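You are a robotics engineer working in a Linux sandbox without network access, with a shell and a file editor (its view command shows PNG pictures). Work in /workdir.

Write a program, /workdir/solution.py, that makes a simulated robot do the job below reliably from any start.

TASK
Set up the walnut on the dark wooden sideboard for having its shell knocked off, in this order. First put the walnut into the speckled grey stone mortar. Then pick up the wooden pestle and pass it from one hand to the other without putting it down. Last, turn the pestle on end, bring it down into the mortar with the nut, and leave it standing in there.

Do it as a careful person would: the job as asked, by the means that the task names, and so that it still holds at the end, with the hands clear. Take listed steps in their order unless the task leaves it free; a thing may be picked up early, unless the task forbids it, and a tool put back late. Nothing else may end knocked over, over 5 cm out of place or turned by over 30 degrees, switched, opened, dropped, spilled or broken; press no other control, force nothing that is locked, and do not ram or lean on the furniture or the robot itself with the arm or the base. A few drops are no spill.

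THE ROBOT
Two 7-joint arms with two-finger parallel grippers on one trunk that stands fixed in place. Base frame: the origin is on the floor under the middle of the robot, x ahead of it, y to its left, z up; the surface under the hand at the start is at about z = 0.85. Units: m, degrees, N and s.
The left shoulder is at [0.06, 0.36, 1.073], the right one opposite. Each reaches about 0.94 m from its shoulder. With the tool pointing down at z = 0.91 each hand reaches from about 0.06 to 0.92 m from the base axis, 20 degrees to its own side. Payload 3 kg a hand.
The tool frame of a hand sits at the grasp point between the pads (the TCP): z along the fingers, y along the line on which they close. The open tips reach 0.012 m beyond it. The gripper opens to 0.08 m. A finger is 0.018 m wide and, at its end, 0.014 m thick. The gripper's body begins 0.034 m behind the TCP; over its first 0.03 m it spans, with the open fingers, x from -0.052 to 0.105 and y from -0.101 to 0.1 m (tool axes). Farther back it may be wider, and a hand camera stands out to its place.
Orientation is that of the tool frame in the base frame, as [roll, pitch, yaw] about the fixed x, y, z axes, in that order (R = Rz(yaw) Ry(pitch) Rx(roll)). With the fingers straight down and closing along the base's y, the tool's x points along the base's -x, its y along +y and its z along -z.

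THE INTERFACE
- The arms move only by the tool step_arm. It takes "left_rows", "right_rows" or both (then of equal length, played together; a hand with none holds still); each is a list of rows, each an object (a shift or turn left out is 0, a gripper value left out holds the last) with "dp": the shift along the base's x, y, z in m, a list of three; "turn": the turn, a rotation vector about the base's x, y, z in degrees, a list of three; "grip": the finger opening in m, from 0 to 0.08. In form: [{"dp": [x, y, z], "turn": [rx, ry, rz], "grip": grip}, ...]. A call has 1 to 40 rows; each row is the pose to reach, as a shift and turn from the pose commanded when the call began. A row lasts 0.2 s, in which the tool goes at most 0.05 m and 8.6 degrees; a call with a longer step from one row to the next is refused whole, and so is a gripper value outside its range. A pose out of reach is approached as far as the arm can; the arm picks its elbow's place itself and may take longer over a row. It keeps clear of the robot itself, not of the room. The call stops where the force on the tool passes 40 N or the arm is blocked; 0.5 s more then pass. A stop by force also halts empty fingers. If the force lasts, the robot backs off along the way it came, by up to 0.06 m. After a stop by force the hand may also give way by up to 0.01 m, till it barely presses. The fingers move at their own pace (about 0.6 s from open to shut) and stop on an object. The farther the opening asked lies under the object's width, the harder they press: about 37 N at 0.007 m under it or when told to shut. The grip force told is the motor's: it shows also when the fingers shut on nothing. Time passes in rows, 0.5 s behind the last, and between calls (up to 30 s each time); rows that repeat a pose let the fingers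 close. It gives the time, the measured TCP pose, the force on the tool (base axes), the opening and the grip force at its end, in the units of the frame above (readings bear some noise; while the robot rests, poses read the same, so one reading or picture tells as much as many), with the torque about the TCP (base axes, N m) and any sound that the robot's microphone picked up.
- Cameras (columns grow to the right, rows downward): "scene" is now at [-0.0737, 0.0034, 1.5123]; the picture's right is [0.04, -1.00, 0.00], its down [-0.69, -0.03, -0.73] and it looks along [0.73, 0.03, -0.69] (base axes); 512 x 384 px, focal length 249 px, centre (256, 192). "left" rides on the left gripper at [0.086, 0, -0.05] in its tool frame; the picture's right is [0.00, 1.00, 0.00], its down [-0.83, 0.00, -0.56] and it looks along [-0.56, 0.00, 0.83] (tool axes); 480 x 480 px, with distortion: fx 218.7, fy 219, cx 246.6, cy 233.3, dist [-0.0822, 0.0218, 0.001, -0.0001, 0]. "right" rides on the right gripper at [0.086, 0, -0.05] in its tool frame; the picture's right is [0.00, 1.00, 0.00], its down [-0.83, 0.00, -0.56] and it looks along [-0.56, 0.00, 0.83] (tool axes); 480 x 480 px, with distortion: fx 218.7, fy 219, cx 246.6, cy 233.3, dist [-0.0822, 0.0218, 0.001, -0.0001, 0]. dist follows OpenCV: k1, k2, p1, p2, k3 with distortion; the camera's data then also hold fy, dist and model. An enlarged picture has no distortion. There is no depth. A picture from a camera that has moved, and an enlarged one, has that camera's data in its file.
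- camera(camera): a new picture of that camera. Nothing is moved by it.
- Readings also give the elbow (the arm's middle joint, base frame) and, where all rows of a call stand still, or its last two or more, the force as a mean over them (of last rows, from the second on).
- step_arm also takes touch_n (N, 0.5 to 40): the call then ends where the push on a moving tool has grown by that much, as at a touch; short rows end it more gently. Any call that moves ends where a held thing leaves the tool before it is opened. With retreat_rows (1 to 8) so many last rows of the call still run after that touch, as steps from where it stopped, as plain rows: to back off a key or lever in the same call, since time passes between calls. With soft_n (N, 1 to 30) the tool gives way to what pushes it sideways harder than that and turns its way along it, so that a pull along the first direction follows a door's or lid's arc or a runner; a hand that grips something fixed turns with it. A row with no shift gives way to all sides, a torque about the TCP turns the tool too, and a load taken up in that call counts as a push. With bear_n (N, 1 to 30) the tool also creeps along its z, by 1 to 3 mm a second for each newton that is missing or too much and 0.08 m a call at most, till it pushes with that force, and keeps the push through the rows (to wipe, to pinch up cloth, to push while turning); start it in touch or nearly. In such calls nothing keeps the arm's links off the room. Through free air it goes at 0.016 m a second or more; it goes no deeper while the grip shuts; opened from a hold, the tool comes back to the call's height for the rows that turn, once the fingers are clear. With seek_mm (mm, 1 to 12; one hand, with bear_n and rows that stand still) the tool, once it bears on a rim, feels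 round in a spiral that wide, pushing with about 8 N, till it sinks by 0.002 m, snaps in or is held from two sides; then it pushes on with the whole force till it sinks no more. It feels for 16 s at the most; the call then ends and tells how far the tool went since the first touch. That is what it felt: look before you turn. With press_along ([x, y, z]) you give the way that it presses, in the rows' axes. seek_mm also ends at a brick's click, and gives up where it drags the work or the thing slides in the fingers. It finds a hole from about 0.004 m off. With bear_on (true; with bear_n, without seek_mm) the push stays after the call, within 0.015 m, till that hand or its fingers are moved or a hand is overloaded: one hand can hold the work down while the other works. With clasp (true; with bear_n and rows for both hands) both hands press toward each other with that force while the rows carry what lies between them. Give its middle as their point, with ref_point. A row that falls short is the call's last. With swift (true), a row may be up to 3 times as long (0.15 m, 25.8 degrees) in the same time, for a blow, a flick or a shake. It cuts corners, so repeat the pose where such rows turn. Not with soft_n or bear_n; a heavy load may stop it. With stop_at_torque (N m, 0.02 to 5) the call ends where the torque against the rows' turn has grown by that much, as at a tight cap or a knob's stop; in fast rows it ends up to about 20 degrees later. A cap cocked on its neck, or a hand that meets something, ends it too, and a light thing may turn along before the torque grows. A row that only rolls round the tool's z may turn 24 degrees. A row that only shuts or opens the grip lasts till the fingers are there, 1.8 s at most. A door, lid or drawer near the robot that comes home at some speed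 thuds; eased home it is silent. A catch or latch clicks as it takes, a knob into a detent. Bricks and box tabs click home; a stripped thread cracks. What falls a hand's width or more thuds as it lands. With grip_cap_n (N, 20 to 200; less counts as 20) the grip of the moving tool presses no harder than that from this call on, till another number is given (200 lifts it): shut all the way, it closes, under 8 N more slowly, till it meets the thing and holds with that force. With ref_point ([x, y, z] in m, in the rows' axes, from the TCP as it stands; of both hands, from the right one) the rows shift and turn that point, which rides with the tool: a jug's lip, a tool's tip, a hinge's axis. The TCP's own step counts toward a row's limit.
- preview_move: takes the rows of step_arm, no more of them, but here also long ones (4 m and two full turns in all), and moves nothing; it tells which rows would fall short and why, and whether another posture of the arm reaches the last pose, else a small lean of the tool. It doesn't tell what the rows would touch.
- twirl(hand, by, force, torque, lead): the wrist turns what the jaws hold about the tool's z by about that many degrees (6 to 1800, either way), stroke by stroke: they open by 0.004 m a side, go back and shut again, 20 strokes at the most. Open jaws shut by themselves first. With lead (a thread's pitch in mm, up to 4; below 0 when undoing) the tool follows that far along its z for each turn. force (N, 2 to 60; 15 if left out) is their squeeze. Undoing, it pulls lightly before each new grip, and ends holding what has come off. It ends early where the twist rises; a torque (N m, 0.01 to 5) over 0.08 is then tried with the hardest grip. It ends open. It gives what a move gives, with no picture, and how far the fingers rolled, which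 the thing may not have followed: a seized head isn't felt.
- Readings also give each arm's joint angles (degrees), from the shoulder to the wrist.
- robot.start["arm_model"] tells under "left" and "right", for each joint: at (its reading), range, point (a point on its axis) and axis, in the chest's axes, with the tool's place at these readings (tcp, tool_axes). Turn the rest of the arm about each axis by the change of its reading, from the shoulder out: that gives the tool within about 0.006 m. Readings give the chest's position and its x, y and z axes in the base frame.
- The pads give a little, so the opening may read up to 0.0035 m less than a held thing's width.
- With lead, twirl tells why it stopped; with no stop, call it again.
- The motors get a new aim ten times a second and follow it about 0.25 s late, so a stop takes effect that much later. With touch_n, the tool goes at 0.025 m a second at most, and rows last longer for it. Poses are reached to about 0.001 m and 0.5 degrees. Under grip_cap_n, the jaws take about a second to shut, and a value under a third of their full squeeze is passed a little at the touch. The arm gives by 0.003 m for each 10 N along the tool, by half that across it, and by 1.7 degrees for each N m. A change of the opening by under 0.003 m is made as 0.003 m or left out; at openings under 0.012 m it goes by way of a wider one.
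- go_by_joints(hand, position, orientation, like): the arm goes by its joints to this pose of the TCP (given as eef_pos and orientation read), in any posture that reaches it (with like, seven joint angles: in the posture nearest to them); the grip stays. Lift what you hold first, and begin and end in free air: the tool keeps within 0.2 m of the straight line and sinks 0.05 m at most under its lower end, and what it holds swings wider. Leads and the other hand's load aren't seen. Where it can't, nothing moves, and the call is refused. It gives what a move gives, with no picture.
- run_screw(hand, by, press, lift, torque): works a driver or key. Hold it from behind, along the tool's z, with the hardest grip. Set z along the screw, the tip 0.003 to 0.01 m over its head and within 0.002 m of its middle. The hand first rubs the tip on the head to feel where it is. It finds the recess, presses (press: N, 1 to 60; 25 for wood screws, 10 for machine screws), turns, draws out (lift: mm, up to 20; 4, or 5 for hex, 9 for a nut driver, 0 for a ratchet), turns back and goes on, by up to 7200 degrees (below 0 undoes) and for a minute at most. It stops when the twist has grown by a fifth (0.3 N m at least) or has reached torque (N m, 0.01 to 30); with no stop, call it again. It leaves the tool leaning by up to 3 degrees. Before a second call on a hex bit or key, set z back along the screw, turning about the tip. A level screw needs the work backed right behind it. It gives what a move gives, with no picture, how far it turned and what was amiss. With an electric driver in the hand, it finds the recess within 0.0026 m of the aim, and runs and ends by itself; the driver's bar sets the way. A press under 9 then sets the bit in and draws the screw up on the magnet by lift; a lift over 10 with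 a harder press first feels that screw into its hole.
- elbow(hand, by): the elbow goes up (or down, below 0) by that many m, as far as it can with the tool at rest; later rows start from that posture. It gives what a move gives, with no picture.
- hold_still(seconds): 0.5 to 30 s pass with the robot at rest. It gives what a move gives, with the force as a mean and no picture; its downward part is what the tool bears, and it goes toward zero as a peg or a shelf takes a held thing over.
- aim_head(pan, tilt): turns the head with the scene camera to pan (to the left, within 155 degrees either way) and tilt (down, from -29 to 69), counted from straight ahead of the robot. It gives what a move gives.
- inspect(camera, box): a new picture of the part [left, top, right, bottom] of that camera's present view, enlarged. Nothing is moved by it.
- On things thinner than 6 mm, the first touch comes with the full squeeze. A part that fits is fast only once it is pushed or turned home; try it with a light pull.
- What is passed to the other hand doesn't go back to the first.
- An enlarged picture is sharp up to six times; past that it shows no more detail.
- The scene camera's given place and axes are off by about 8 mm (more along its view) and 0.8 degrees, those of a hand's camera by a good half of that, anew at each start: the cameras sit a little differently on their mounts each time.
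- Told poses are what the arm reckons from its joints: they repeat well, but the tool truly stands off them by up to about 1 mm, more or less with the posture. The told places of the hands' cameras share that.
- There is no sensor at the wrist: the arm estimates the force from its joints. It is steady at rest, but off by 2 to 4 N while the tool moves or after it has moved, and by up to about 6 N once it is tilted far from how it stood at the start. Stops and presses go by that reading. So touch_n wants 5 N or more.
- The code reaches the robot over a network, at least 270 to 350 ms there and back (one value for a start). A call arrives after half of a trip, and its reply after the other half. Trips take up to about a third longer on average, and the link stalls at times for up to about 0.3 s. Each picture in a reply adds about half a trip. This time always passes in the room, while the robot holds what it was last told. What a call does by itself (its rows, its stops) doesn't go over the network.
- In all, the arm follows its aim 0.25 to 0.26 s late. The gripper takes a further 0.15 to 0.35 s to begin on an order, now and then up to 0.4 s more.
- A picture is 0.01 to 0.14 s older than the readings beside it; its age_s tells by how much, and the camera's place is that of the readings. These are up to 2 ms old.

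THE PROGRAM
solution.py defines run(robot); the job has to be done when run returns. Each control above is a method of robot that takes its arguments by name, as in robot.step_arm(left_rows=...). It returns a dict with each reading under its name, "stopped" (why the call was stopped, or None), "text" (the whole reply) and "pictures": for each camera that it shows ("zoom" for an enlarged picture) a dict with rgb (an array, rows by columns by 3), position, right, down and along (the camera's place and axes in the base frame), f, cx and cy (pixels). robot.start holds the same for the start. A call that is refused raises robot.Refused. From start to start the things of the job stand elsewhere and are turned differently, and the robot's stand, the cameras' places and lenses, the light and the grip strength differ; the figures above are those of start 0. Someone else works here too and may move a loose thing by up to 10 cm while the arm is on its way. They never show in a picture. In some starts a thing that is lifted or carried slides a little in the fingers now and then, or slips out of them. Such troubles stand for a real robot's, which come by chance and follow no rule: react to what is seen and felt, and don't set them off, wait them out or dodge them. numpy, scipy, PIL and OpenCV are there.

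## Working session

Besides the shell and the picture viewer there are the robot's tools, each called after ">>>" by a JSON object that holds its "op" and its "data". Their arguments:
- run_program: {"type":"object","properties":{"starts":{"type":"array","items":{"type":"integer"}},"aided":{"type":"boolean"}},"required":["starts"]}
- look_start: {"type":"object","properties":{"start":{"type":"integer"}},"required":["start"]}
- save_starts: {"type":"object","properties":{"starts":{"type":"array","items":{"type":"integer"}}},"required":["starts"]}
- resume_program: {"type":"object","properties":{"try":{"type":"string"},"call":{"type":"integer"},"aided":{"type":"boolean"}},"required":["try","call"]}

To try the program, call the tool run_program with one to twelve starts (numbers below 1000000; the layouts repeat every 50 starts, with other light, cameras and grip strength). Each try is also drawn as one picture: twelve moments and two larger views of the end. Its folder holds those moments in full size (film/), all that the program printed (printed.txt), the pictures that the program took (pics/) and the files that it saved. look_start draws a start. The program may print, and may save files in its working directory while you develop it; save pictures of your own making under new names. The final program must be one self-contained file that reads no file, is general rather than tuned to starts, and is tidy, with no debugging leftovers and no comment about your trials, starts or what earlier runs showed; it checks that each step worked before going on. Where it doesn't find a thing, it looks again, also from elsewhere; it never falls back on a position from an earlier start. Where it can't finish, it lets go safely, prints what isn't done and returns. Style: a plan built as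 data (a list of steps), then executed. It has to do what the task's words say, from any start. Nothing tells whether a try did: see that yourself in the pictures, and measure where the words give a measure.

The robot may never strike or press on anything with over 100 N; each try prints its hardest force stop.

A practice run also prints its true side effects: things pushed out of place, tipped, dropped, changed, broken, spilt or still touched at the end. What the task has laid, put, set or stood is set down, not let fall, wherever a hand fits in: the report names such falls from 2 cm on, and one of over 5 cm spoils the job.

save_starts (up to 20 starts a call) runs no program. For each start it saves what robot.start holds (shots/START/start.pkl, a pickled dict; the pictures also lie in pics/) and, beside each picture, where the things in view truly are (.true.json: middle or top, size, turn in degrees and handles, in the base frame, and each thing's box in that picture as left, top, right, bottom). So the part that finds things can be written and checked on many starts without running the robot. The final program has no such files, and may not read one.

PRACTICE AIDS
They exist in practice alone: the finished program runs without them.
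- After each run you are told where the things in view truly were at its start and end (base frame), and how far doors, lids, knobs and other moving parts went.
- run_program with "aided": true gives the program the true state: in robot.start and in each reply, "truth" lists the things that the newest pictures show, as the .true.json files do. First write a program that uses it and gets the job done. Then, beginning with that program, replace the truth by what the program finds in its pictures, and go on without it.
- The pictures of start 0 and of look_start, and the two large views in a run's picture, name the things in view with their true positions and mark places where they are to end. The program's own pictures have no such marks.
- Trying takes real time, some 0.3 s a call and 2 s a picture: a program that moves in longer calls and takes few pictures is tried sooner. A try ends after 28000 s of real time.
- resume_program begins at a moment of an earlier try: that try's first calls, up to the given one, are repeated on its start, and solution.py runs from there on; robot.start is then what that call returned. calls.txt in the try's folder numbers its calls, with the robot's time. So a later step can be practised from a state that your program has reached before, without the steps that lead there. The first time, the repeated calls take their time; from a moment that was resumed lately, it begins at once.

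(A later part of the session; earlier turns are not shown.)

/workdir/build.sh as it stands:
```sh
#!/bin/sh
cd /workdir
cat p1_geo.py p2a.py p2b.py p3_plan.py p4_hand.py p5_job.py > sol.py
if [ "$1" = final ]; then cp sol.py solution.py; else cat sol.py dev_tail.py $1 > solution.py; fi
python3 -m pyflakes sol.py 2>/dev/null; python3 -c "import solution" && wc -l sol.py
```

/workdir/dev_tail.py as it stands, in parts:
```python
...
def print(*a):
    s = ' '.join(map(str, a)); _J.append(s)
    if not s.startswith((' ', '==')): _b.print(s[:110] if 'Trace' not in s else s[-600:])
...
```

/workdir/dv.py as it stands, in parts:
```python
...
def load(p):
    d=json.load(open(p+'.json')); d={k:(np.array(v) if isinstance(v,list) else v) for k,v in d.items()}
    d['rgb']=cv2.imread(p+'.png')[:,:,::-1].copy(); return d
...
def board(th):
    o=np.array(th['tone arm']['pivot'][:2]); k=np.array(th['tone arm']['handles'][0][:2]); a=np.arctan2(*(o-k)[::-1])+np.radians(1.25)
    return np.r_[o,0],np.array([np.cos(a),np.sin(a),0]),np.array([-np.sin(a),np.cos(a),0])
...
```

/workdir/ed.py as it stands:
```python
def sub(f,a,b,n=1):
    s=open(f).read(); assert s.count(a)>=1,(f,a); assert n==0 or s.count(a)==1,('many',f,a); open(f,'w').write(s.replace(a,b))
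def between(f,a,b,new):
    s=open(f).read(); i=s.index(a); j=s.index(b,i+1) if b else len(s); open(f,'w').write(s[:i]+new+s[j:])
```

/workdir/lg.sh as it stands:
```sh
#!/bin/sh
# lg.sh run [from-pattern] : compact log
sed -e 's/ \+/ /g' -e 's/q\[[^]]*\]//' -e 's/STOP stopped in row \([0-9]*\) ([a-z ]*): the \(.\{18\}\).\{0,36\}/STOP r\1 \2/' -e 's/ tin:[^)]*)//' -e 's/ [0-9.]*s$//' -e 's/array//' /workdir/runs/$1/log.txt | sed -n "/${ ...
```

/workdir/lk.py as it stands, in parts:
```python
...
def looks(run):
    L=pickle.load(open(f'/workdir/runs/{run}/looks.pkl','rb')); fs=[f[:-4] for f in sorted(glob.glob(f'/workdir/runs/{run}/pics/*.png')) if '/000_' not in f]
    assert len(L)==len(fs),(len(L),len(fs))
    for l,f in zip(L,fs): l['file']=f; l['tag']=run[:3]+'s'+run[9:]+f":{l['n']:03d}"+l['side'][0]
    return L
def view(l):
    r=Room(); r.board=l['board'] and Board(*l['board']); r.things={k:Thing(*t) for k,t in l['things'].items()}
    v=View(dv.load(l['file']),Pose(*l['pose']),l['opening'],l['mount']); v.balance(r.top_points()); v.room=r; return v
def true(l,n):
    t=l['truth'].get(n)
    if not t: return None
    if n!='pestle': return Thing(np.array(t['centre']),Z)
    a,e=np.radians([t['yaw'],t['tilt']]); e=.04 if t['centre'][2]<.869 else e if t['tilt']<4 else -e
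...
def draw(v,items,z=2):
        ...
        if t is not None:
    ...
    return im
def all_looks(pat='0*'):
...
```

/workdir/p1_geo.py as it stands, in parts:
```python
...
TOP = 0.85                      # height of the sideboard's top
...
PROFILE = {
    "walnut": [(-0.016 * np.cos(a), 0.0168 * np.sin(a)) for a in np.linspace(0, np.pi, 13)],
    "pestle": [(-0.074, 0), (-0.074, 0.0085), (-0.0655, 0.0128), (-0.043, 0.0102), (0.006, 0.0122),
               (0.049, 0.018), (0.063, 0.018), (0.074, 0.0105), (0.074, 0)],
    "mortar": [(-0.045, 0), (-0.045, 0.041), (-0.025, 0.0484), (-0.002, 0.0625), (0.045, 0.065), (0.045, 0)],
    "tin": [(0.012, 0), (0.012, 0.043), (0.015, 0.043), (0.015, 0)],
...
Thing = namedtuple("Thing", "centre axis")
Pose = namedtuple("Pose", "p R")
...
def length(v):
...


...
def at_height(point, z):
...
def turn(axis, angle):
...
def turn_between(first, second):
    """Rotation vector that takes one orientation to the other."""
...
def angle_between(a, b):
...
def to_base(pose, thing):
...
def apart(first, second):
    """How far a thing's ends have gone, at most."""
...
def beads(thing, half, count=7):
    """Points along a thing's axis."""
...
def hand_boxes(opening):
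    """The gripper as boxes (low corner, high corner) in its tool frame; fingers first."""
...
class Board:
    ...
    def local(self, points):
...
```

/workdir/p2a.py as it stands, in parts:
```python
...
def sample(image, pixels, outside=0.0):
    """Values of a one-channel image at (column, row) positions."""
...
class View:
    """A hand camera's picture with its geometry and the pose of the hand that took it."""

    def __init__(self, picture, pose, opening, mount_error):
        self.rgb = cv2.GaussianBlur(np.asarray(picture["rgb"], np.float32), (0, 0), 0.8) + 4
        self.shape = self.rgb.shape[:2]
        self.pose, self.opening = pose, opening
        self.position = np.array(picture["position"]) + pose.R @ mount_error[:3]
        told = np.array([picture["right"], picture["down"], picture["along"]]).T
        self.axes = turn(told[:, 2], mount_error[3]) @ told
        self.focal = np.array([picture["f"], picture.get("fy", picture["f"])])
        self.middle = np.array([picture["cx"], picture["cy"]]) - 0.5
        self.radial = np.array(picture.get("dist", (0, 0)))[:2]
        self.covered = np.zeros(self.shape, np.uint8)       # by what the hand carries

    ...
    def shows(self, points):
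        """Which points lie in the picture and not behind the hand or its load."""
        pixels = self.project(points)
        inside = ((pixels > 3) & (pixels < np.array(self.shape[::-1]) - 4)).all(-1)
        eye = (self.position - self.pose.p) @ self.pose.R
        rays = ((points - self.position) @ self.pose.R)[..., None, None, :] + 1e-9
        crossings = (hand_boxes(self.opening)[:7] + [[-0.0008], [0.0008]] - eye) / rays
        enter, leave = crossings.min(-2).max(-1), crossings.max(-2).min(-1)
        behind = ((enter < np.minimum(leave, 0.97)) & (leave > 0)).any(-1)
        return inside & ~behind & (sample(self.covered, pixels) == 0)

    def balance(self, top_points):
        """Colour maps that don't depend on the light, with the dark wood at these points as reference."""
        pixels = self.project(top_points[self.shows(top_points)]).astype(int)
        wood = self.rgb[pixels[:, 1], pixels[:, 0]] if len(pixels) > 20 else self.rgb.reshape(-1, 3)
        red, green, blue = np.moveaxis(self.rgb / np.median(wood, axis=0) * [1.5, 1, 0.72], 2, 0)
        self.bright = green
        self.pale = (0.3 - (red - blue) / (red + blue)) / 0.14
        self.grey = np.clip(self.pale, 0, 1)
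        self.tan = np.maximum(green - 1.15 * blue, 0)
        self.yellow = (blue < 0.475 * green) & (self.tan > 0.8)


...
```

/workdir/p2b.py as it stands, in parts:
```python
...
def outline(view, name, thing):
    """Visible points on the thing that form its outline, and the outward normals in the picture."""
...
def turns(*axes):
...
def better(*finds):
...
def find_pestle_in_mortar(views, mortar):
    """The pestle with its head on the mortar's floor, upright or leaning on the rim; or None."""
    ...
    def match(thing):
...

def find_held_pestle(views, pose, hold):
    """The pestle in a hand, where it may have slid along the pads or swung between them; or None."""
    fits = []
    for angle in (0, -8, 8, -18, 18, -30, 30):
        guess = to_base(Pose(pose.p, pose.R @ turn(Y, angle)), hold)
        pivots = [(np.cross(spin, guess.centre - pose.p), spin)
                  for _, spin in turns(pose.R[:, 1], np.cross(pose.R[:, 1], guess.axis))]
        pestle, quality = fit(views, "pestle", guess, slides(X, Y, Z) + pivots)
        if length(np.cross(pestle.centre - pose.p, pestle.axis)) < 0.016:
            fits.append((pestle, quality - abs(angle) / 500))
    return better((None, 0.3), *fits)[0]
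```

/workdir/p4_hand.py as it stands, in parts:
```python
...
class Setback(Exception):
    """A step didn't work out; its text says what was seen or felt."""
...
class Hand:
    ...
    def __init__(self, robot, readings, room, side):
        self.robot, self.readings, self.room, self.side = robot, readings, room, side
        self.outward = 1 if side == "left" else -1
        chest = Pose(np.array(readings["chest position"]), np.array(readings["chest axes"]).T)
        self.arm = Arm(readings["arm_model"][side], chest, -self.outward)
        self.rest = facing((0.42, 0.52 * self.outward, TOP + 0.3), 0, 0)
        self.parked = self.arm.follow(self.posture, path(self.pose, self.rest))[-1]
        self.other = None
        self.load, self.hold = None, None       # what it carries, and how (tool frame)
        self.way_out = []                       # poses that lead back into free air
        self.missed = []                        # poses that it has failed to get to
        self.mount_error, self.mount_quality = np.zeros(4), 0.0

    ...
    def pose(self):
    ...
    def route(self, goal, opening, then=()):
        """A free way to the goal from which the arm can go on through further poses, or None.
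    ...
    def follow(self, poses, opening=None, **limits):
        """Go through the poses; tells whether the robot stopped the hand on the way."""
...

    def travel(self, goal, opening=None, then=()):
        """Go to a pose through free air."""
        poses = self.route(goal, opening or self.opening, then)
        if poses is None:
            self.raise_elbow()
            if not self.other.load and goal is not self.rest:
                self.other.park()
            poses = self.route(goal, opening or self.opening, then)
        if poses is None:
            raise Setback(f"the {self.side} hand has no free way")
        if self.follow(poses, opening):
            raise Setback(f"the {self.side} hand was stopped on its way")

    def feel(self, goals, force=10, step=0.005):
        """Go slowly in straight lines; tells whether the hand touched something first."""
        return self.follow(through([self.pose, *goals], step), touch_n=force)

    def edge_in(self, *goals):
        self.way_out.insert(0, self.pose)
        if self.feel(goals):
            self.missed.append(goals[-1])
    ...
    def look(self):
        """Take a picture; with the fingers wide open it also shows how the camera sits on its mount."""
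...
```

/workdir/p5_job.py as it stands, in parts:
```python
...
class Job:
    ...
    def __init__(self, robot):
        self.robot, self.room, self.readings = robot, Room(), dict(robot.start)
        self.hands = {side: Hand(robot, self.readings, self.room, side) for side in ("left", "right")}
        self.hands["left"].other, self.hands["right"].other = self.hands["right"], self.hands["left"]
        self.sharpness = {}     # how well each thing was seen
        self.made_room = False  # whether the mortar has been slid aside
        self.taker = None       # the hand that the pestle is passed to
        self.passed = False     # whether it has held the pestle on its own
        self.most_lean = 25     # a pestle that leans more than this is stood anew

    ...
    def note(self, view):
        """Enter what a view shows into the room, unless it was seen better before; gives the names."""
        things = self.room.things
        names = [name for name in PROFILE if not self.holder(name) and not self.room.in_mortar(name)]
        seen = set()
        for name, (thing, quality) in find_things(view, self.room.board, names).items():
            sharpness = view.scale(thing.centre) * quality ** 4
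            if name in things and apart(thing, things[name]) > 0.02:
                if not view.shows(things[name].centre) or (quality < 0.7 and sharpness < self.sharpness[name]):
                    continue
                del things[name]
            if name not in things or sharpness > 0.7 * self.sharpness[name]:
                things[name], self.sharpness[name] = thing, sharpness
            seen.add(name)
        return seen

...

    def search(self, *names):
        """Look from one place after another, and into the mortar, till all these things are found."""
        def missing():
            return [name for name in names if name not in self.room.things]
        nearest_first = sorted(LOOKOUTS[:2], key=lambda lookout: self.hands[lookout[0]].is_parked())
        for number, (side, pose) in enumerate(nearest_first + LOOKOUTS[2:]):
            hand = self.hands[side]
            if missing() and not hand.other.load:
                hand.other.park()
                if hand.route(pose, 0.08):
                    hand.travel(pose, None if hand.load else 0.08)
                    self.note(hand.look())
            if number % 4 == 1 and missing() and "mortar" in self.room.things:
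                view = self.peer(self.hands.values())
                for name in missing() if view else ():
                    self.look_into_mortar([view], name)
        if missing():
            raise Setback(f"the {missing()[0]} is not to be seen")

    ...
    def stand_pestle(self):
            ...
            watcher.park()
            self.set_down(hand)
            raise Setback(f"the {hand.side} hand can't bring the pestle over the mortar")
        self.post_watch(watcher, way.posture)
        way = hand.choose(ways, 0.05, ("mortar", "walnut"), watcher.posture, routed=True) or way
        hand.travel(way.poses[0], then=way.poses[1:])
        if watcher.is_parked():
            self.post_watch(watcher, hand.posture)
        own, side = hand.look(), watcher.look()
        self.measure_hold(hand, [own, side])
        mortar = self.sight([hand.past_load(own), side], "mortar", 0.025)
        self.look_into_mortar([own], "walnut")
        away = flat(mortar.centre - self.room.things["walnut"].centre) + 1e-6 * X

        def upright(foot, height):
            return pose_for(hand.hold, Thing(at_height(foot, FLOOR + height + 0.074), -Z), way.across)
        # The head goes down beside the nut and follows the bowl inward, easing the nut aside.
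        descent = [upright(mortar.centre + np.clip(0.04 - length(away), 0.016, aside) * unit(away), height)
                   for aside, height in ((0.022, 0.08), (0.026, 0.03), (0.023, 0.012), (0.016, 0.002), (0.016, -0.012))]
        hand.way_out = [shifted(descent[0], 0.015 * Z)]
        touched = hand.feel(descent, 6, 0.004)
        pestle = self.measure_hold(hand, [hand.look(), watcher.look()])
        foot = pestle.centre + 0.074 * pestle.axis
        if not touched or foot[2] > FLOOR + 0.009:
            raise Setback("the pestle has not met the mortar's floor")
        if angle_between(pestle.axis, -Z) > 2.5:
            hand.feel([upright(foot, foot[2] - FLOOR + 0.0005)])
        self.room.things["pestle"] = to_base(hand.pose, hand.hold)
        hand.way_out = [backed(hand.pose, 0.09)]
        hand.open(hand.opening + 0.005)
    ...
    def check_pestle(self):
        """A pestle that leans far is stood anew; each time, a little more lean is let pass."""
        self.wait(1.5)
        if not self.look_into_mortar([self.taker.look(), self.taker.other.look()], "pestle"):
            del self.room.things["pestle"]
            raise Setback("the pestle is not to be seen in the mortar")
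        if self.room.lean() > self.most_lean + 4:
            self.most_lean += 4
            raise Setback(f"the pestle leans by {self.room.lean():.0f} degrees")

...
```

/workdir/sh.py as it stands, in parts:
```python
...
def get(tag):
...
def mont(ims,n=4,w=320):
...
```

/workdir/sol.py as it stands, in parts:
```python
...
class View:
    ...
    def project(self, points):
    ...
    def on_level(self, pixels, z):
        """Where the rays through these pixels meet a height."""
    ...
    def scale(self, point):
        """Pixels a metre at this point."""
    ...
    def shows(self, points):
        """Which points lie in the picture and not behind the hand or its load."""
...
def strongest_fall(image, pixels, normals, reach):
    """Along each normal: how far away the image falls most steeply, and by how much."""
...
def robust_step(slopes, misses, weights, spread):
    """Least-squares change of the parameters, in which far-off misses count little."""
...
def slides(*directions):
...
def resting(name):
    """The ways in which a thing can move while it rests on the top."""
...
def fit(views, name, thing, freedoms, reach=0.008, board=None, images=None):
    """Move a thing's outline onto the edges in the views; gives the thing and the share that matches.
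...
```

>>> {"op": "run_program", "data": {"starts": [1,5,7,9], "aided": true}}

```text
start 1: the program ran to its end; ended at 126 s after 53 calls; force stops 0; side effects: none; picture: runs/018_start1/film.png
truly, at the start (base frame, m): walnut middle [0.763, -0.094, 0.865], turned -23.0 degrees; mortar middle [0.626, -0.128, 0.895], turned -90.0 degrees; boxwood pestle middle [0.402, 0.175, 0.866], turned -126.0 degrees; mortar top [0.626, -0.128, 0.874], turned -90.0 degrees; record player plug middle [0.823, 0.336, 0.97], turned -88.0 degrees; tone arm middle [0.533, 0.426, 0.969], turned to 0.0 degrees (shut 0.0, open 48.0); record player cord middle [0.781, 0.402, 0.87]; felt polishing block middle [0.376, -0.213, 0.872], turned -88.0 degrees
truly, at the end (base frame, m): walnut middle [0.604, -0.133, 0.89], turned -12.0 degrees; mortar middle [0.626, -0.128, 0.895], turned -90.0 degrees; boxwood pestle middle [0.64, -0.126, 0.948], turned 153.0 degrees; tone arm middle [0.533, 0.426, 0.969], turned to 0.0 degrees (shut 0.0, open 48.0); record platter middle [0.519, 0.629, 0.945], turned to -0.0 degrees (shut 0.0, open 360.0); record player knob middle [0.348, 0.426, 0.896], turned to 0.0 degrees (shut 0.0, open 90.0); record player middle [0.521, 0.584, 0.904], turned -88.0 degrees; felt polishing block middle [0.376, -0.213, 0.872], turned -88.0 degrees
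truly, parts that move: tone arm turns from 0 (shut) to 48 (open) degrees: 0 at the start, 0 to 0 on the way, 0 at the end; record player knob turns from 0 (shut) to 90 (open) degrees: 0 at the start, 0 to 0 on the way, 0 at the end; record platter turns from 0 (shut) to 360 (open) degrees: -0 at the start, -0 to -0 on the way, -0 at the end; right sideboard drawer slides from 0 (shut) to 316 (open) mm: 0 at the start, 0 to 0 on the way, 0 at the end; middle sideboard drawer slides from 0 (shut) to 316 (open) mm: 0 at the start, 0 to 0 on the way, 0 at the end
Done: the walnut is in the mortar, and the pestle has changed hands and stands in it.

start 5: the program ran to its end; ended at 133 s after 52 calls; force stops 0; side effects: none; picture: runs/018_start5/film.png
truly, at the start (base frame, m): walnut middle [0.557, -0.189, 0.865], turned -127.0 degrees; mortar middle [0.787, 0.079, 0.895], turned 11.0 degrees; boxwood pestle middle [0.633, 0.033, 0.866], turned -99.0 degrees; tone arm middle [0.563, 0.469, 0.969], turned to 0.0 degrees (shut 0.0, open 48.0); record player plug middle [0.849, 0.366, 0.97], turned -90.0 degrees; felt polishing block middle [0.379, -0.163, 0.872], turned -90.0 degrees; record player knob middle [0.379, 0.477, 0.896], turned to 0.0 degrees (shut 0.0, open 90.0); record player cord middle [0.81, 0.434, 0.87]; middle sideboard drawer middle [0.548, 0.317, 0.722], slid to 0.0 (shut 0.0, open 0.316); beeswax tin middle [0.389, -0.043, 0.865], turned -90.0 degrees
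truly, at the end (base frame, m): walnut middle [0.8, 0.091, 0.889], turned -115.0 degrees; mortar middle [0.787, 0.079, 0.895], turned 11.0 degrees; boxwood pestle middle [0.773, 0.066, 0.948], turned -122.0 degrees; mortar top [0.787, 0.079, 0.874], turned 11.0 degrees; tone arm middle [0.563, 0.469, 0.969], turned to 0.0 degrees (shut 0.0, open 48.0); record player knob middle [0.379, 0.477, 0.896], turned to 0.0 degrees (shut 0.0, open 90.0); record platter middle [0.559, 0.672, 0.945], turned to -0.0 degrees (shut 0.0, open 360.0); record player middle [0.559, 0.627, 0.904], turned -90.0 degrees
truly, parts that move: tone arm turns from 0 (shut) to 48 (open) degrees: 0 at the start, 0 to 0 on the way, 0 at the end; record player knob turns from 0 (shut) to 90 (open) degrees: 0 at the start, 0 to 0 on the way, 0 at the end; middle sideboard drawer slides from 0 (shut) to 316 (open) mm: 0 at the start, 0 to 0 on the way, 0 at the end; right sideboard drawer slides from 0 (shut) to 316 (open) mm: 0 at the start, 0 to 0 on the way, 0 at the end; record platter turns from 0 (shut) to 360 (open) degrees: -0 at the start, -0 to -0 on the way, -0 at the end
Done: the walnut is in the mortar, and the pestle has changed hands and stands in it.

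start 7: the program ran to its end; ended at 20 s after 9 calls; force stops 0; side effects: none; picture: runs/018_start7/film.png
truly, at the start (base frame, m): walnut middle [0.615, -0.091, 0.865], turned 156.0 degrees; mortar middle [0.738, 0.11, 0.895], turned 114.0 degrees; boxwood pestle middle [0.591, 0.095, 0.866], turned -108.0 degrees; tone arm middle [0.53, 0.409, 0.969], turned to 0.0 degrees (shut 0.0, open 48.0); felt polishing block middle [0.417, -0.218, 0.872], turned -93.0 degrees; coffee bowl middle [0.687, -0.181, 1.585], turned -93.0 degrees; beeswax tin middle [0.433, -0.099, 0.865], turned -93.0 degrees; record player knob middle [0.346, 0.426, 0.896], turned to 0.0 degrees (shut 0.0, open 90.0); coffee bowl middle [0.694, -0.011, 1.585], turned -93.0 degrees; coffee bowl middle [0.702, 0.159, 1.585], turned -93.0 degrees; coffee bowl middle [0.71, 0.329, 1.585], turned -93.0 degrees
truly, at the end (base frame, m): walnut middle [0.633, -0.176, 0.865], turned 155.0 degrees; mortar middle [0.738, 0.11, 0.895], turned 114.0 degrees; boxwood pestle middle [0.591, 0.095, 0.866], turned -108.0 degrees; mortar top [0.738, 0.11, 0.874], turned 114.0 degrees; beeswax tin middle [0.433, -0.099, 0.865], turned -93.0 degrees; right sideboard drawer middle [0.492, -0.102, 0.722], slid to 0.0 (shut 0.0, open 0.316); felt polishing block middle [0.417, -0.218, 0.872], turned -93.0 degrees; middle sideboard drawer middle [0.508, 0.258, 0.722], slid to 0.0 (shut 0.0, open 0.316)
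truly, parts that move: tone arm turns from 0 (shut) to 48 (open) degrees: 0 at the start, 0 to 0 on the way, 0 at the end; record player knob turns from 0 (shut) to 90 (open) degrees: 0 at the start, 0 to 0 on the way, 0 at the end; right sideboard drawer slides from 0 (shut) to 316 (open) mm: 0 at the start, 0 to 0 on the way, 0 at the end; middle sideboard drawer slides from 0 (shut) to 316 (open) mm: 0 at the start, 0 to 0 on the way, 0 at the end
lf.covered, pixels) == 0)
                               ~~~~~~^^^^^^^^^^^^^^^^^^^^^^
  File "solution.py", line 160, in sample
    return ndimage.map_coordinates(image, [pixels[..., 1], pixels[..., 0]], order=1, cval=outside)
           ~~~~~~~~~~~~~~~~~~~~~~~^^^^^^^^^^^^^^^^^^^^^^^^^^^^^^^^^^^^^^^^^^^^^^^^^^^^^^^^^^^^^^^^
    raise RuntimeError('input and output rank must be > 0')
RuntimeError: input and output rank must be > 0

start 9: the program ran to its end; ended at 202 s after 72 calls; force stops 0; side effects: none; picture: runs/018_start9/film.png
truly, at the start (base frame, m): walnut middle [0.665, -0.289, 0.865], turned 112.0 degrees; mortar middle [0.808, 0.128, 0.895], turned 86.0 degrees; boxwood pestle middle [0.653, 0.119, 0.866], turned -149.0 degrees; tone arm middle [0.615, 0.383, 0.969], turned to 0.0 degrees (shut 0.0, open 48.0); record player knob middle [0.432, 0.406, 0.896], turned to 0.0 degrees (shut 0.0, open 90.0); record platter middle [0.626, 0.586, 0.945], turned to -0.0 degrees (shut 0.0, open 360.0); beeswax tin middle [0.404, -0.114, 0.865], turned -95.0 degrees; record player middle [0.623, 0.541, 0.904], turned -95.0 degrees; felt polishing block middle [0.385, -0.232, 0.872], turned -95.0 degrees; record player plug middle [0.892, 0.259, 0.97], turned -95.0 degrees; record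 player cord middle [0.859, 0.33, 0.87]
truly, at the end (base frame, m): mortar middle [0.808, 0.128, 0.895], turned 86.0 degrees; boxwood pestle middle [0.791, 0.125, 0.948], turned -92.0 degrees; mortar top [0.808, 0.128, 0.874], turned 86.0 degrees; record player knob middle [0.432, 0.406, 0.896], turned to 0.0 degrees (shut 0.0, open 90.0); record platter middle [0.626, 0.586, 0.945], turned to -0.0 degrees (shut 0.0, open 360.0); tone arm middle [0.615, 0.383, 0.969], turned to 0.0 degrees (shut 0.0, open 48.0); record player middle [0.623, 0.541, 0.904], turned -95.0 degrees; felt polishing block middle [0.385, -0.232, 0.872], turned -95.0 degrees
truly, parts that move: tone arm turns from 0 (shut) to 48 (open) degrees: 0 at the start, 0 to 0 on the way, 0 at the end; record player knob turns from 0 (shut) to 90 (open) degrees: 0 at the start, 0 to 0 on the way, 0 at the end; record platter turns from 0 (shut) to 360 (open) degrees: -0 at the start, -0 to -0 on the way, -0 at the end; right sideboard drawer slides from 0 (shut) to 316 (open) mm: 0 at the start, 0 to 0 on the way, 0 at the end; middle sideboard drawer slides from 0 (shut) to 316 (open) mm: 0 at the start, 0 to 0 on the way, 0 at the end
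Setback at 'grip the walnut': the walnut has left the left hand.
Setback at 'put the walnut into the mortar': the walnut has left the left hand.
Done: the walnut is in the mortar, and the pestle has changed hands and stands in it.
```

```bash
cd /workdir && python3 - <<'E'
from ed import *
sub('p5_job.py','if not view.shows(things[name].centre) or (quality < 0.7 and sharpness < self.sharpness[name]):\n','''doubtful = quality < 0.7 and sharpness < self.sharpness[name]
                if doubtful or not view.shows(beads(things[name], 0.01)).any():
''')
between('p4_hand.py','    def travel(','    def feel(','''    def travel(self, goal, opening=None, then=()):
        """Go to a pose through free air. Where there is no way, one remedy after another is tried."""
        remedies = [self.go_back, self.raise_elbow]
        if not self.other.load and goal is not self.rest:
            remedies.insert(0, self.other.park)
        while not (poses := self.route(goal, opening or self.opening, then)):
            if not remedies:
                raise Setback(f"the {self.side} hand has no free way")
            remedies.pop(0)()
        if length(turn_between(self.pose.R, goal.R)) > 30:
            self.came_from = self.pose
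        if self.follow(poses, opening):
            raise Setback(f"the {self.side} hand was stopped on its way")

    def go_back(self):
        """Undo the last big turn of the hand, above all loose things."""
        place = at_height(self.came_from.p, max(self.came_from.p[2], TOP + 0.2))
        self.follow(self.route(Pose(place, self.came_from.R), self.opening))

''')
sub('p4_hand.py','''        self.missed = []  ''','''        self.came_from = self.pose              # where its last big turn began
        self.missed = []  ''')
sub('p5_job.py',"self.sharpness = {}     # how well each thing was seen","self.sharpness = dict.fromkeys(PROFILE, 0)      # how well each thing was seen")
E
./build.sh; python3 fake.py 19 20; for r in 1 5; do ./lg.sh 018_start$r 'stand the'; done; ./lg.sh 018_start9 'grip the wal' | grep -v found
```

```text
1525 sol.py
19 111s cpu6 Lw sl180 lee27 | rel0 lee21 | Rp sl90 lee56 | Lp sl-62 lee28 | W0.36/0.7 | rel62 lee16 | elb 
== stand the pestle in the mortar (cpu 12s)
 35 t82 R n10 [ 608 -300 1139] o80.0/0 F[0.9 1.8 1.6]  
 36 t88 L n26 [ 582 -129 1089] o20.9/42 F[ 1.9 0.7 -1.6]  pestle@[0.584, -0.13, 1.049]/-57/90 
 38 look right mount [4. 4.4 1.7 0.7] q1.00
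 held pestle:[ 0.5 0.4 -4.2] yaw -35.4/-63.0 tilt 88.2/90 (([-23.6, 0.3, 37.6]), -33.6, 0.7)
 found mortar:[-0.4 -5.7 0. ](0.94) block:[ 2.4 -5.3 0. ](0.58)
 in mortar walnut:[ 4.4 -1.8 -0.5]
 39 t98 L n40 [ 640 -127 991] o20.8/42 F[ 1.8 -0.2 -0.5]  walnut@[0.604, -0.133, 0.89]/-12/53 pestle@[0.64, -0.127, 0.95]/154/89 
 40 t100 L n3 [ 640 -127 989] o20.8/42 F[3.2 1.5 0.4]  STOP r3 force on the tool  c pestle@[0.64, -0.127, 0.948]/160/89 
 42 look right mount [4. 4.4 1.7 0.7] q1.00
 held pestle:[ 2.2 -0.3 3.9] yaw -170.0/160.0 tilt 88.1/89 (([-18.7, 0.7, 31.9]), -35.8, 0.8)
 43 t102 L n1 [ 641 -127 989] o25.8/0 F[2.3 1.5 0.6]  
 45 t106 L n1 [ 641 -127 989] o49.8/0 F[2.3 1.3 0.5]  
 46 t108 L n7 [ 590 -127 1063] o49.8/0 F[ 2.4 2.1 -1.2]  pestle@[0.64, -0.126, 0.948]/153/90 
== see that the pestle stays standing (cpu 13s)
 49 look right mount [4. 4.4 1.7 0.7] q1.00
 in mortar pestle:[2. 6.9 1. ] yaw 84.5/153.0 tilt 82.0/90 8.0
== take the hands clear (cpu 14s)
 50 t117 L n24 [ 462 359 1129] o49.8/0 F[ 1.7 0.3 -0.7]  
 51 t120 L n8 [ 420 519 1150] o49.8/0 F[ 0.2 -0.5 -1.6]  
 53 t126 R n16 [ 420 -520 1150] o80.0/0 F[1.2 1.6 0.8]  
Done: the walnut is in the mortar, and the pestle has changed hands and stands in it.
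== stand the pestle in the mortar (cpu 13s)
 35 t90 R n6 [ 689 -129 1177] o79.9/0 F[ 0.7 0.3 -0.8]  
 36 t96 L n23 [ 745 73 1088] o22.0/16 F[0.3 0.8 0.3]  pestle@[0.746, 0.073, 1.043]/-14/91 
 38 look right mount [-4.4 3.9 0.3 0.3] q1.00
 held pestle:[ 1.4 1.1 -2.8] yaw -153.0/-21.0 tilt 89.3/91 (([-41.1, -0.5, 24.9]), -62.5, 0.2)
 found mortar:[-0.7 -2.3 0. ](0.90)
 in mortar walnut:None
 39 t106 L n33 [772 66 993] o22.0/17 F[0.3 1.8 1.4]  STOP r33 force on the tool  walnut@[0.799, 0.09, 0.889]/-117/0 pestle@[0.773, 0.066, 0.948]/54/90 
 41 look right mount [-4.4 3.9 0.3 0.3] q1.00
 held pestle:[12.1 1.8 -2.7] yaw -2.2/55.0 tilt 80.5/90 (([-36.1, 0.7, 34.2]), -53.0, 2.3)
 42 t110 L n12 [791 65 997] o22.0/17 F[-1. 1. -0.4]  walnut@[0.8, 0.091, 0.889]/-116/0 pestle@[0.785, 0.065, 0.952]/175/81 
 43 t112 L n1 [791 65 997] o27.0/0 F[-0.5 1.3 0.6]  pestle@[0.778, 0.066, 0.949]/179/87 
 45 t115 L n1 [792 65 997] o50.0/0 F[-0.5 1.2 0.4]  
 46 t117 L n7 [ 720 50 1050] o50.0/0 F[-0.3 1.7 0.6]  pestle@[0.773, 0.066, 0.948]/-122/90 
== see that the pestle stays standing (cpu 15s)
 49 look right mount [-4.4 3.9 0.3 0.3] q1.00
 in mortar pestle:[5.6 1.4 1. ] yaw 24.6/-122.0 tilt 84.6/90 5.4
== take the hands clear (cpu 15s)
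 50 t127 L n24 [ 488 414 1128] o50.0/0 F[1.4 0.3 0.5]  
 51 t129 L n7 [ 421 520 1149] o50.0/0 F[0.7 0.3 0.4]  
 52 t133 R n14 [ 419 -521 1150] o79.9/0 F[-0.4 1.4 0. ]  
Done: the walnut is in the mortar, and the pestle has changed hands and stands in it.
== grip the walnut (cpu 4s)
 5 t19 R n11 [ 419 -520 1151] o80.2/0 F[-0.5 -0.7 0.5]  
 6 t24 L n16 [ 632 -251 986] o69.9/0 F[ 2.1 -0.9 1.8]  
 8 t30 L n17 [ 650 -271 907] o69.9/0 F[ 0.4 -2. 2. ]  
 10 t34 L n10 [ 668 -293 868] o69.9/0 F[ 0.2 -1.9 1.7]  
 11 t36 L n1 [ 668 -293 867] o32.3/21 F[ 0.6 -1.2 1. ]  walnut@[0.663, -0.29, 0.866]/110/0 
 12 t37 L n10 [ 651 -271 907] o22.4/0 F[ 2.6 -2.1 1.2]  STOP r4 held thing left the walnut@[0.657, -0.282, 0.865]/111/0 
Setback at 'grip the walnut': the walnut has left the left hand.
== grip the walnut (cpu 13s)
 14 t43 L n18 [ 440 220 1200] o80.2/0 F[ 1.3 -0.1 0.2]  
 15 look left mount [ 2.6 -1.3 7.9 -0.4] q1.00
 16 t55 L n16 [ 622 -245 985] o69.9/0 F[0.6 0.3 1.7]  
 18 t60 L n17 [ 642 -265 908] o69.9/0 F[ 1.8 -1.8 2.3]  
 20 t64 L n10 [ 658 -284 868] o69.9/0 F[ 1.4 -0.4 2.5]  
 21 t66 L n1 [ 659 -284 868] o32.3/21 F[ 2.5 -0.3 1.9]  
== put the walnut into the mortar (cpu 21s)
 22 t68 L n16 [ 683 -216 895] o26.2/0 F[-0.3 -1.3 -0.9]  STOP r5 held thing left the walnut@[0.688, -0.254, 0.866]/145/127 
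Setback at 'put the walnut into the mortar': the walnut has left the left hand.
== grip the walnut (cpu 21s)
 24 t74 L n17 [ 440 220 1200] o80.2/0 F[0.3 0.5 2.2]  
 25 look left mount [ 2.6 -1.3 7.9 -0.4] q1.00
 26 t85 L n16 [ 656 -217 985] o69.9/0 F[1.1 0.9 0.7]  
 28 t90 L n17 [ 674 -238 907] o69.9/0 F[ 1.5 -1.4 1.7]  
 30 t94 L n10 [ 689 -257 868] o69.9/0 F[ 0.8 -0.5 2.4]  
 31 t96 L n1 [ 690 -257 868] o33.8/17 F[ 0.9 -0.5 2.3]  walnut@[0.687, -0.255, 0.866]/145/126 
== put the walnut into the mortar (cpu 30s)
 32 t100 L n15 [808 131 982] o33.8/17 F[ 0.3 0. -0.1]  walnut@[0.805, 0.13, 0.982]/-167/121 
 34 t105 L n16 [808 128 909] o33.8/18 F[-1.8 -0.5 2.6]  walnut@[0.804, 0.128, 0.909]/-167/121 
 35 t107 L n1 [808 128 909] o40.7/0 F[-1. -0.2 2.6]  walnut@[0.808, 0.13, 0.89]/-162/127 
 37 t110 L n5 [808 130 982] o40.7/0 F[-0.7 1.4 0.4]  
 38 t112 L n5 [ 768 129 1150] o79.8/0 F[ 2.7 0.2 -0.9]  
 39 look left mount [ 2.6 -1.3 7.9 -0.4] q1.00
 in mortar walnut:[ 4.1 -0.3 -0.5]
== grip the pestle (cpu 31s)
 40 t118 L n15 [ 420 520 1150] o79.8/0 F[ 1.2 -2.1 1.7]  
 41 t123 R n20 [615 96 985] o55.9/0 F[ 2.6 -0.9 1.5]  
 43 t128 R n15 [612 94 912] o55.9/0 F[ 0.7 -0.8 0.4]  
 45 t132 R n9 [610 94 868] o55.9/0 F[ 2. -0.7 1.4]  
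 46 t134 R n1 [610 94 868] o36.5/21 F[1.8 0. 1.1]  
== lift the pestle and pass it to the other hand (cpu 33s)
 47 t141 R n16 [530 20 949] o36.5/21 F[ 0.9 -0.2 -0.3]  pestle@[0.531, 0.07, 0.949]/-91/0 
 48 t146 L n18 [ 531 162 1003] o49.8/0 F[ 0.5 -0.1 2.3]  
 held pestle:[ 0.1 -2.1 0.8] yaw -91.1/-91.0 tilt 0.9/0 (([-47.5, -0.8, -1.2]), 90.8, 0.9)
 51 t151 L n16 [532 114 951] o49.8/0 F[ 3.2 -2.1 1.6]  
 52 t153 L n1 [532 114 951] o20.9/21 F[ 2.9 -2.4 1.3]  
 53 t155 R n1 [530 20 949] o56.6/0 F[ 1.5 -1.5 -0.8]  
 54 t157 R n5 [529 -20 998] o56.6/0 F[ 1.7 -1. 2.8]  
== stand the pestle in the mortar (cpu 37s)
 55 t160 R n9 [ 644 -36 1177] o80.2/0 F[ 2. -0.2 0.1]  
 56 t166 L n22 [ 767 130 1088] o20.9/21 F[1.1 0.3 0.2]  pestle@[0.769, 0.129, 1.043]/1/94 
 58 look right mount [-1.1 3.3 1.2 0.1] q1.00
 held pestle:[1.2 1.2 2.9] yaw -0.5/1.0 tilt 85.7/94 (([-28.9, -0.4, 31. ]), -43.4, 0.2)
 in mortar walnut:[ 2.1 -0.1 -0.5]
 59 t174 L n33 [789 125 993] o20.9/21 F[1.5 0.4 2.1]  STOP r31 force on the tool  walnut@[0.826, 0.131, 0.89]/-156/127 pestle@[0.789, 0.125, 0.948]/23/91 
 61 look right mount [-1.1 3.3 1.2 0.1] q1.00
 held pestle:[0.8 1.1 3. ] yaw 35.0/21.0 tilt 89.2/91 (([-28.4, -0.6, 30.8]), -43.2, -0.0)
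 62 t177 L n1 [789 125 993] o25.8/0 F[1.4 0.1 1.7]  pestle@[0.791, 0.125, 0.948]/-92/90 
 64 t181 L n1 [789 125 993] o50.2/0 F[1.4 0.1 1.9]  
 65 t183 L n6 [ 727 124 1057] o50.2/0 F[ 2.1 -1.3 1.1]  
== see that the pestle stays standing (cpu 38s)
 68 look right mount [-1.1 3.3 1.2 0.1] q1.00
 in mortar pestle:[4.1 2.2 1. ] yaw 1.4/-92.0 tilt 87.5/90 2.5
== take the hands clear (cpu 38s)
 69 t193 L n30 [ 496 421 1171] o50.2/0 F[-0.1 -1. 0. ]  
 70 t196 L n9 [ 421 519 1150] o50.2/0 F[-0.6 -1.2 1.4]  
 72 t202 R n16 [ 420 -520 1150] o80.2/0 F[ 2.1 2.5 -0.2]  
Done: the walnut is in the mortar, and the pestle has changed hands and stands in it.
```

```bash
cd /workdir && cat > t_two.py <<'E'
from sh import *
ims=[]
for tag in sys.argv[1:]:
    l=get(tag); m=get(tag[:-3]+f'{int(tag[-3:])+1:03d}'); V=[view(l),view(m)]; pose=Pose(*l['pose'])
    r=find_held_pestle(V,pose,Thing(*l['hold'])) if l['load'] else find_pestle_in_mortar(V,V[0].room.things['mortar'])
    for v in V:
        im=draw(v,[('pestle',r)],2); c=(v.project(true(l,'pestle').centre)*2).astype(int); k=int(min(240,v.scale(true(l,'pestle').centre)*.25)); c=np.clip(c,k,960-k); ims.append(im[c[1]-k:c[1]+k,c[0]-k:c[0]+k])
mont(ims,4,300)
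E
python3 t_two.py 018s5:037 018s5:040 018s5:048 018s1:041
```

```text
(no output)
```

View /workdir/v/a.jpg

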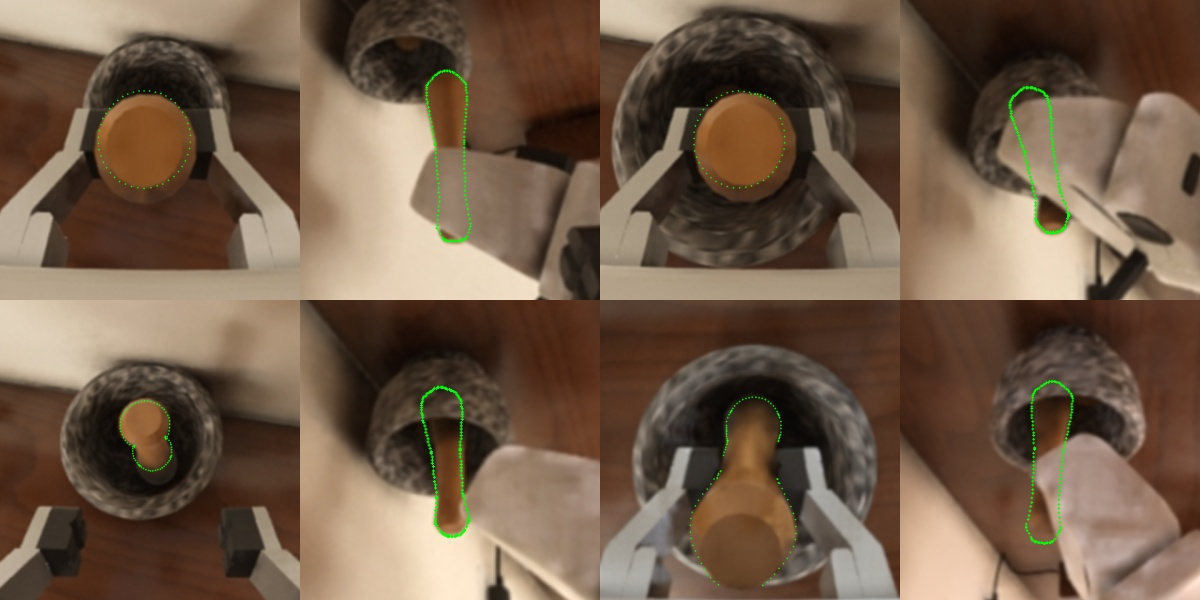

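```bash
cd /workdir && cat > t_knob.py <<'E'
from lk import *
import sol
L=[l for l in all_looks('01[078]*') if 'pestle' in l['truth']]
H=[l for l in L if l['load']=='pestle' and Thing(*l['hold']).centre@Thing(*l['hold']).axis>0 and abs(l['truth']['pestle']['tilt']-90)<2]
G=[l for l in L if not l['load'] and l['truth']['pestle']['centre'][2]<.87 and length(l['pose'][0]-l['truth']['pestle']['centre'])<.075][:8]
print(len(H),len(G)); VH=[view(l) for l in H]; VG=[view(l) for l in G]
P0=list(PROFILE['pestle'])
for r0,s1,r1 in [(.0085,-.0655,.0128),(.0085,-.0655,.0135),(.0095,-.067,.0135),(.0095,-.068,.0132),(.0095,-.068,.0138),(.0095,-.0655,.014)]:
    PROFILE['pestle'][1:3]=[(-.074,r0),(s1,r1)]; E=[]
    for l,v in zip(H,VH):
        t=Thing(np.array(l['truth']['pestle']['centre']),-Z); r,q=fit([v],'pestle',t,slides(X,Y,Z),.004); E.append([(r.centre-t.centre)[2]*1000,q*100])
    Q=[fit([v],'pestle',true(l,'pestle'),resting('pestle'),.004)[1]*100 for l,v in zip(G,VG)]
    E=np.array(E); print(r0,s1,r1,E[:,0],E.mean(0),np.mean(Q).round(1))
E
python3 t_knob.py
```

```text
21 8
0.0085 -0.0655 0.0128 [ 2.5  2.9  6.1  5.9  4.9 -3.8  2.8  3.1  4.3  1.7  3.9  5.9  3.  -4.3  5.8 -5.1  2.5  3.5  5.8  5.6  3.5] [ 2.9 90.8] 86.9
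0.0085 -0.0655 0.0135 [ 1.3  1.3  1.4  1.3  0.1  1.8  2.4  2.1  4.7 -0.6  1.2  6.5  1.5  1.1  1.9 -9.4  7.6  1.2  1.8  1.6  1.5] [ 1.5 90.6] 88.8
0.0095 -0.067 0.0135 [-0.4 -0.3 -0.2 -0.1 -1.4  0.3  0.9  0.5  2.1 -1.9 -0.4  4.8 -0.2 -0.4  0.4 -2.   4.2 -0.3  0.3  0.1 -0. ] [ 0.3 91.1] 90.7
0.0095 -0.068 0.0132 [ 0.  -0.2  1.   0.8 -0.3  1.   1.   0.8  2.  -1.6  0.1  3.7  0.4  0.3  1.1 -9.9  4.5  0.1  1.   0.8  0.6] [ 0.3 90.5] 91.5
0.0095 -0.068 0.0138 [-1.2 -1.7 -3.3 -3.2 -4.5 -2.4  0.  -0.4  1.1 -3.6 -2.7  5.3 -0.8 -3.  -2.2 -4.6  2.7 -1.7 -2.4 -2.6 -1.9] [-1.6 89. ] 92.7
0.0095 -0.0655 0.014 [-0.8 -0.2 -2.1 -2.1 -3.4 -1.1  0.3  0.3  2.9 -3.2 -1.4  5.5 -0.7 -1.7 -0.9 -3.2  6.5 -1.2 -1.  -1.2 -1.5] [-0.5 89.9] 90.6
```

```bash
cd /workdir && python3 - <<'E'
from ed import *
sub('p1_geo.py','(-0.074, 0.0085), (-0.0655, 0.0128)','(-0.074, 0.0095), (-0.067, 0.0135)')
sub('p2a.py','''        self.pose, self.opening = pose, opening
''','''        self.hands = [(pose, opening)]                      # those that may be in the way
''')
between('p2a.py','''        """Which points lie in the picture and not behind''','''    def balance''','''        """Which points lie in the picture and not behind a hand or its load."""
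        pixels = self.project(points)
        shown = ((pixels > 3) & (pixels < np.array(self.shape[::-1]) - 4)).all(-1)
        for pose, opening in self.hands:
            eye = (self.position - pose.p) @ pose.R
            rays = ((points - self.position) @ pose.R)[..., None, None, :] + 1e-9
            crossings = (hand_boxes(opening)[:8] + [[-0.0008], [0.0008]] - eye) / rays
            enter, leave = crossings.min(-2).max(-1), crossings.max(-2).min(-1)
            shown &= ~((enter < np.minimum(leave, 0.97)) & (leave > 0)).any(-1)
        return shown & (sample(self.covered, pixels) == 0)

''')
sub('p2a.py','with its geometry and the pose of the hand that took it.','with its geometry.')
between('p2b.py','def find_held_pestle',None,'''def find_held_pestle(views, pose, hold):
    """The pestle in a hand, where it may have slid along the pads or swung between them; or None.

    The farther it is from how it was held, the better it has to match.
    """
    before = to_base(pose, hold)
    fits = [fit(views, "pestle", before, slides(X, Y, Z))]
    for angle in (0, -8, 8, -18, 18, -30, 30):
        guess = to_base(Pose(pose.p, pose.R @ turn(Y, angle)), hold)
        pivots = [(np.cross(spin, guess.centre - pose.p), spin)
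                  for _, spin in turns(pose.R[:, 1], np.cross(pose.R[:, 1], guess.axis))]
        fits.append(fit(views, "pestle", guess, slides(X, Y, Z) + pivots))
    return better((None, 0.25), *((pestle, quality * (1 - 0.04 * angle_between(pestle.axis, before.axis) ** 0.5))
                                  for pestle, quality in fits
                                  if length(np.cross(pestle.centre - pose.p, pestle.axis)) < 0.016))[0]


def register(view, mortar, board):
    """Correct the place of a far camera a little, so that it sees the mortar where close views saw it."""
    seen, quality = fit([view], "mortar", mortar, slides(*view.axes.T[:2]), 0.01, board)
    if quality > 0.5 and apart(seen, mortar) < 0.009:
        view.position = view.position + mortar.centre - seen.centre
    return view


''')
sub('p5_job.py','''    def search(self, *names):''','''    def watch(self, hand):
        """The view of the mortar from the side, past the other hand."""
        view = hand.look()
        view.hands.append((hand.other.pose, hand.other.opening))
        return register(view, self.room.things["mortar"], self.room.board)

    def search(self, *names):''')
sub('p5_job.py','own, side = hand.look(), watcher.look()','own, side = hand.look(), self.watch(watcher)')
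sub('p5_job.py','[hand.look(), watcher.look()]','[hand.look(), self.watch(watcher)]')
sub('p5_job.py','[self.taker.look(), self.taker.other.look()]','[self.taker.look(), self.watch(self.taker.other)]')
E
./build.sh; grep -n "view.pose\|view.opening\|v\.pose" p*.py; cat > t_held.py <<'E'
from lk import *
import sys,time
for d in sorted(glob.glob(f'/workdir/runs/{sys.argv[1]}/looks.pkl')):
    try: L=looks(d.split('/')[-2])
    except AssertionError: continue
    for i,l in enumerate(L[:-1]):
        m=L[i+1]
        if m['n']!=l['n']+1 or 'pestle' not in l['truth']: continue
        pose=Pose(*l['pose']); V=[view(l),view(m)]; T=m['truth']['pestle']; V[1].hands.append((pose,l['opening']))
        if m['opening']>.07: register(V[1],V[0].room.things['mortar'],V[0].room.board)
        elif len(sys.argv)<3: continue
        def e(r): return '--' if r is None else f"{length(r.centre-T['centre'])*1000:.0f}mm/{abs(abs(np.degrees(np.arcsin(r.axis[2])))-(90-abs(90-T['tilt']))):.0f}"
        if not l['load']: print(l['tag'],'standing',e(find_pestle_in_mortar(V,V[0].room.things['mortar'])),e(find_pestle_in_mortar(V[:1],V[0].room.things['mortar']))); continue
        h=Thing(*l['hold']); print(l['tag'],f'sl{np.degrees(np.arctan2(h.axis[0],h.axis[2])):.0f}',end=' ')
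        for W in (V,V[:1]):
            for a,s in ((0,0),(6,0),(-6,.004),(14,-.006),(-24,0)):
                R=turn(Y,a); print(e(find_held_pestle(W,pose,Thing(R@(h.centre+s*h.axis),R@h.axis))),end=' ')
            print('|',end=' ')
        print()
E
python3 t_held.py '018*' all
```

```text
1544 sol.py
018s1:029r sl90 3mm/0 6mm/1 6mm/1 6mm/1 6mm/1 | 6mm/0 12mm/11 6mm/6 15mm/14 30mm/24 | 
018s1:037l sl-35 2mm/1 4mm/6 2mm/1 2mm/1 2mm/1 | 5mm/0 2mm/2 2mm/2 2mm/2 2mm/2 | 
018s1:041l sl-34 2mm/1 1mm/0 1mm/0 1mm/0 1mm/0 | 1mm/0 1mm/0 1mm/0 1mm/0 1mm/0 | 
018s1:048l standing 2mm/1 3mm/2
018s5:029r sl90 1mm/1 1mm/1 1mm/1 1mm/1 1mm/1 | 18mm/17 17mm/17 18mm/17 18mm/17 30mm/23 | 
018s5:037l sl-62 1mm/1 1mm/0 12mm/4 12mm/4 12mm/4 | 10mm/1 16mm/9 10mm/6 11mm/9 12mm/10 | 
018s5:040l sl-63 12mm/11 13mm/11 12mm/11 13mm/11 5mm/4 | 0mm/0 6mm/6 7mm/6 13mm/12 4mm/4 | 
018s5:048l standing 6mm/5 7mm/5
018s9:049r sl90 2mm/0 3mm/1 3mm/1 3mm/1 3mm/1 | 4mm/0 16mm/17 6mm/6 16mm/17 30mm/24 | 
018s9:057l sl-48 2mm/1 2mm/2 2mm/1 2mm/1 2mm/1 | 2mm/1 2mm/2 2mm/1 2mm/1 2mm/1 | 
018s9:060l sl-43 1mm/0 1mm/0 1mm/0 1mm/1 1mm/0 | 1mm/0 1mm/1 8mm/5 1mm/1 28mm/23 | 
018s9:067l standing 4mm/3 4mm/3
```

```bash
cd /workdir && python3 - <<'E'
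from ed import *
between('p2b.py','''    for share in (1, 0.8''','''def better''','''    for share in (1, 0.8, 0.5, 0.3, 0.2, 0):
        slopes, misses, falls, spreads = [], [], [], []
        for view, image in zip(views, images):
            points, normals = outline(view, name, thing)
            if board is not None:
                keep = board.local(view.on_level(view.project(points), TOP))[:, 0] < -0.012
                points, normals = points[keep], normals[keep]
            pixels, scale = view.project(points), view.scale(thing.centre)
            span, leeway = max(3, share * reach * scale), max(2, 0.0018 * scale)
            miss, fall = strongest_fall(image, pixels, normals, span)
            moved = points + shifts[:, None] + np.cross(spins[:, None], points - thing.centre)
            slopes.append(((view.project(moved) - pixels) * normals).sum(-1).T / leeway)
            misses.append(miss / leeway)
            falls.append(fall)
            spreads.append(np.full(len(miss), max(2.5, 0.5 * span) / leeway))
        slopes, misses, falls, spreads = map(np.concatenate, (slopes, misses, falls, spreads))
        if len(misses) < 12:
            return thing, 0.0
        step = robust_step(slopes, misses, np.clip(falls / 0.1, 0, 4), spreads)
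        thing = Thing(thing.centre + step @ shifts, Rotation.from_rotvec(step @ spins).apply(thing.axis))
    return thing, float(np.mean((np.abs(misses - slopes @ step) < 1) & (falls > 0.15)))


''')
E
./build.sh; python3 t_held.py '018*' all
```

```text
1543 sol.py
018s1:029r sl90 3mm/0 5mm/1 5mm/1 5mm/1 5mm/6 | 6mm/0 6mm/1 6mm/6 15mm/14 30mm/24 | 
018s1:037l sl-35 3mm/1 3mm/1 3mm/1 3mm/1 3mm/1 | 5mm/0 2mm/2 2mm/2 2mm/2 2mm/2 | 
018s1:041l sl-34 2mm/1 1mm/0 1mm/0 1mm/0 1mm/0 | 1mm/0 1mm/0 1mm/0 1mm/0 1mm/0 | 
018s1:048l standing 2mm/1 3mm/2
018s5:029r sl90 1mm/1 1mm/1 1mm/1 1mm/1 1mm/1 | 18mm/17 17mm/17 18mm/17 18mm/17 30mm/23 | 
018s5:037l sl-62 1mm/1 1mm/0 1mm/0 1mm/0 12mm/4 | 4mm/2 16mm/9 9mm/7 12mm/9 9mm/6 | 
018s5:040l sl-63 12mm/11 12mm/11 7mm/6 13mm/11 6mm/4 | 0mm/0 6mm/6 7mm/6 12mm/11 3mm/2 | 
018s5:048l standing 6mm/5 7mm/5
018s9:049r sl90 2mm/0 2mm/0 2mm/0 2mm/0 2mm/0 | 4mm/0 16mm/17 6mm/6 16mm/17 30mm/24 | 
018s9:057l sl-48 2mm/1 2mm/2 2mm/1 2mm/1 2mm/1 | 2mm/1 2mm/2 2mm/1 2mm/1 2mm/1 | 
018s9:060l sl-43 1mm/0 1mm/0 1mm/0 1mm/1 1mm/0 | 1mm/0 1mm/1 8mm/5 1mm/1 28mm/23 | 
018s9:067l standing 4mm/3 4mm/3
```

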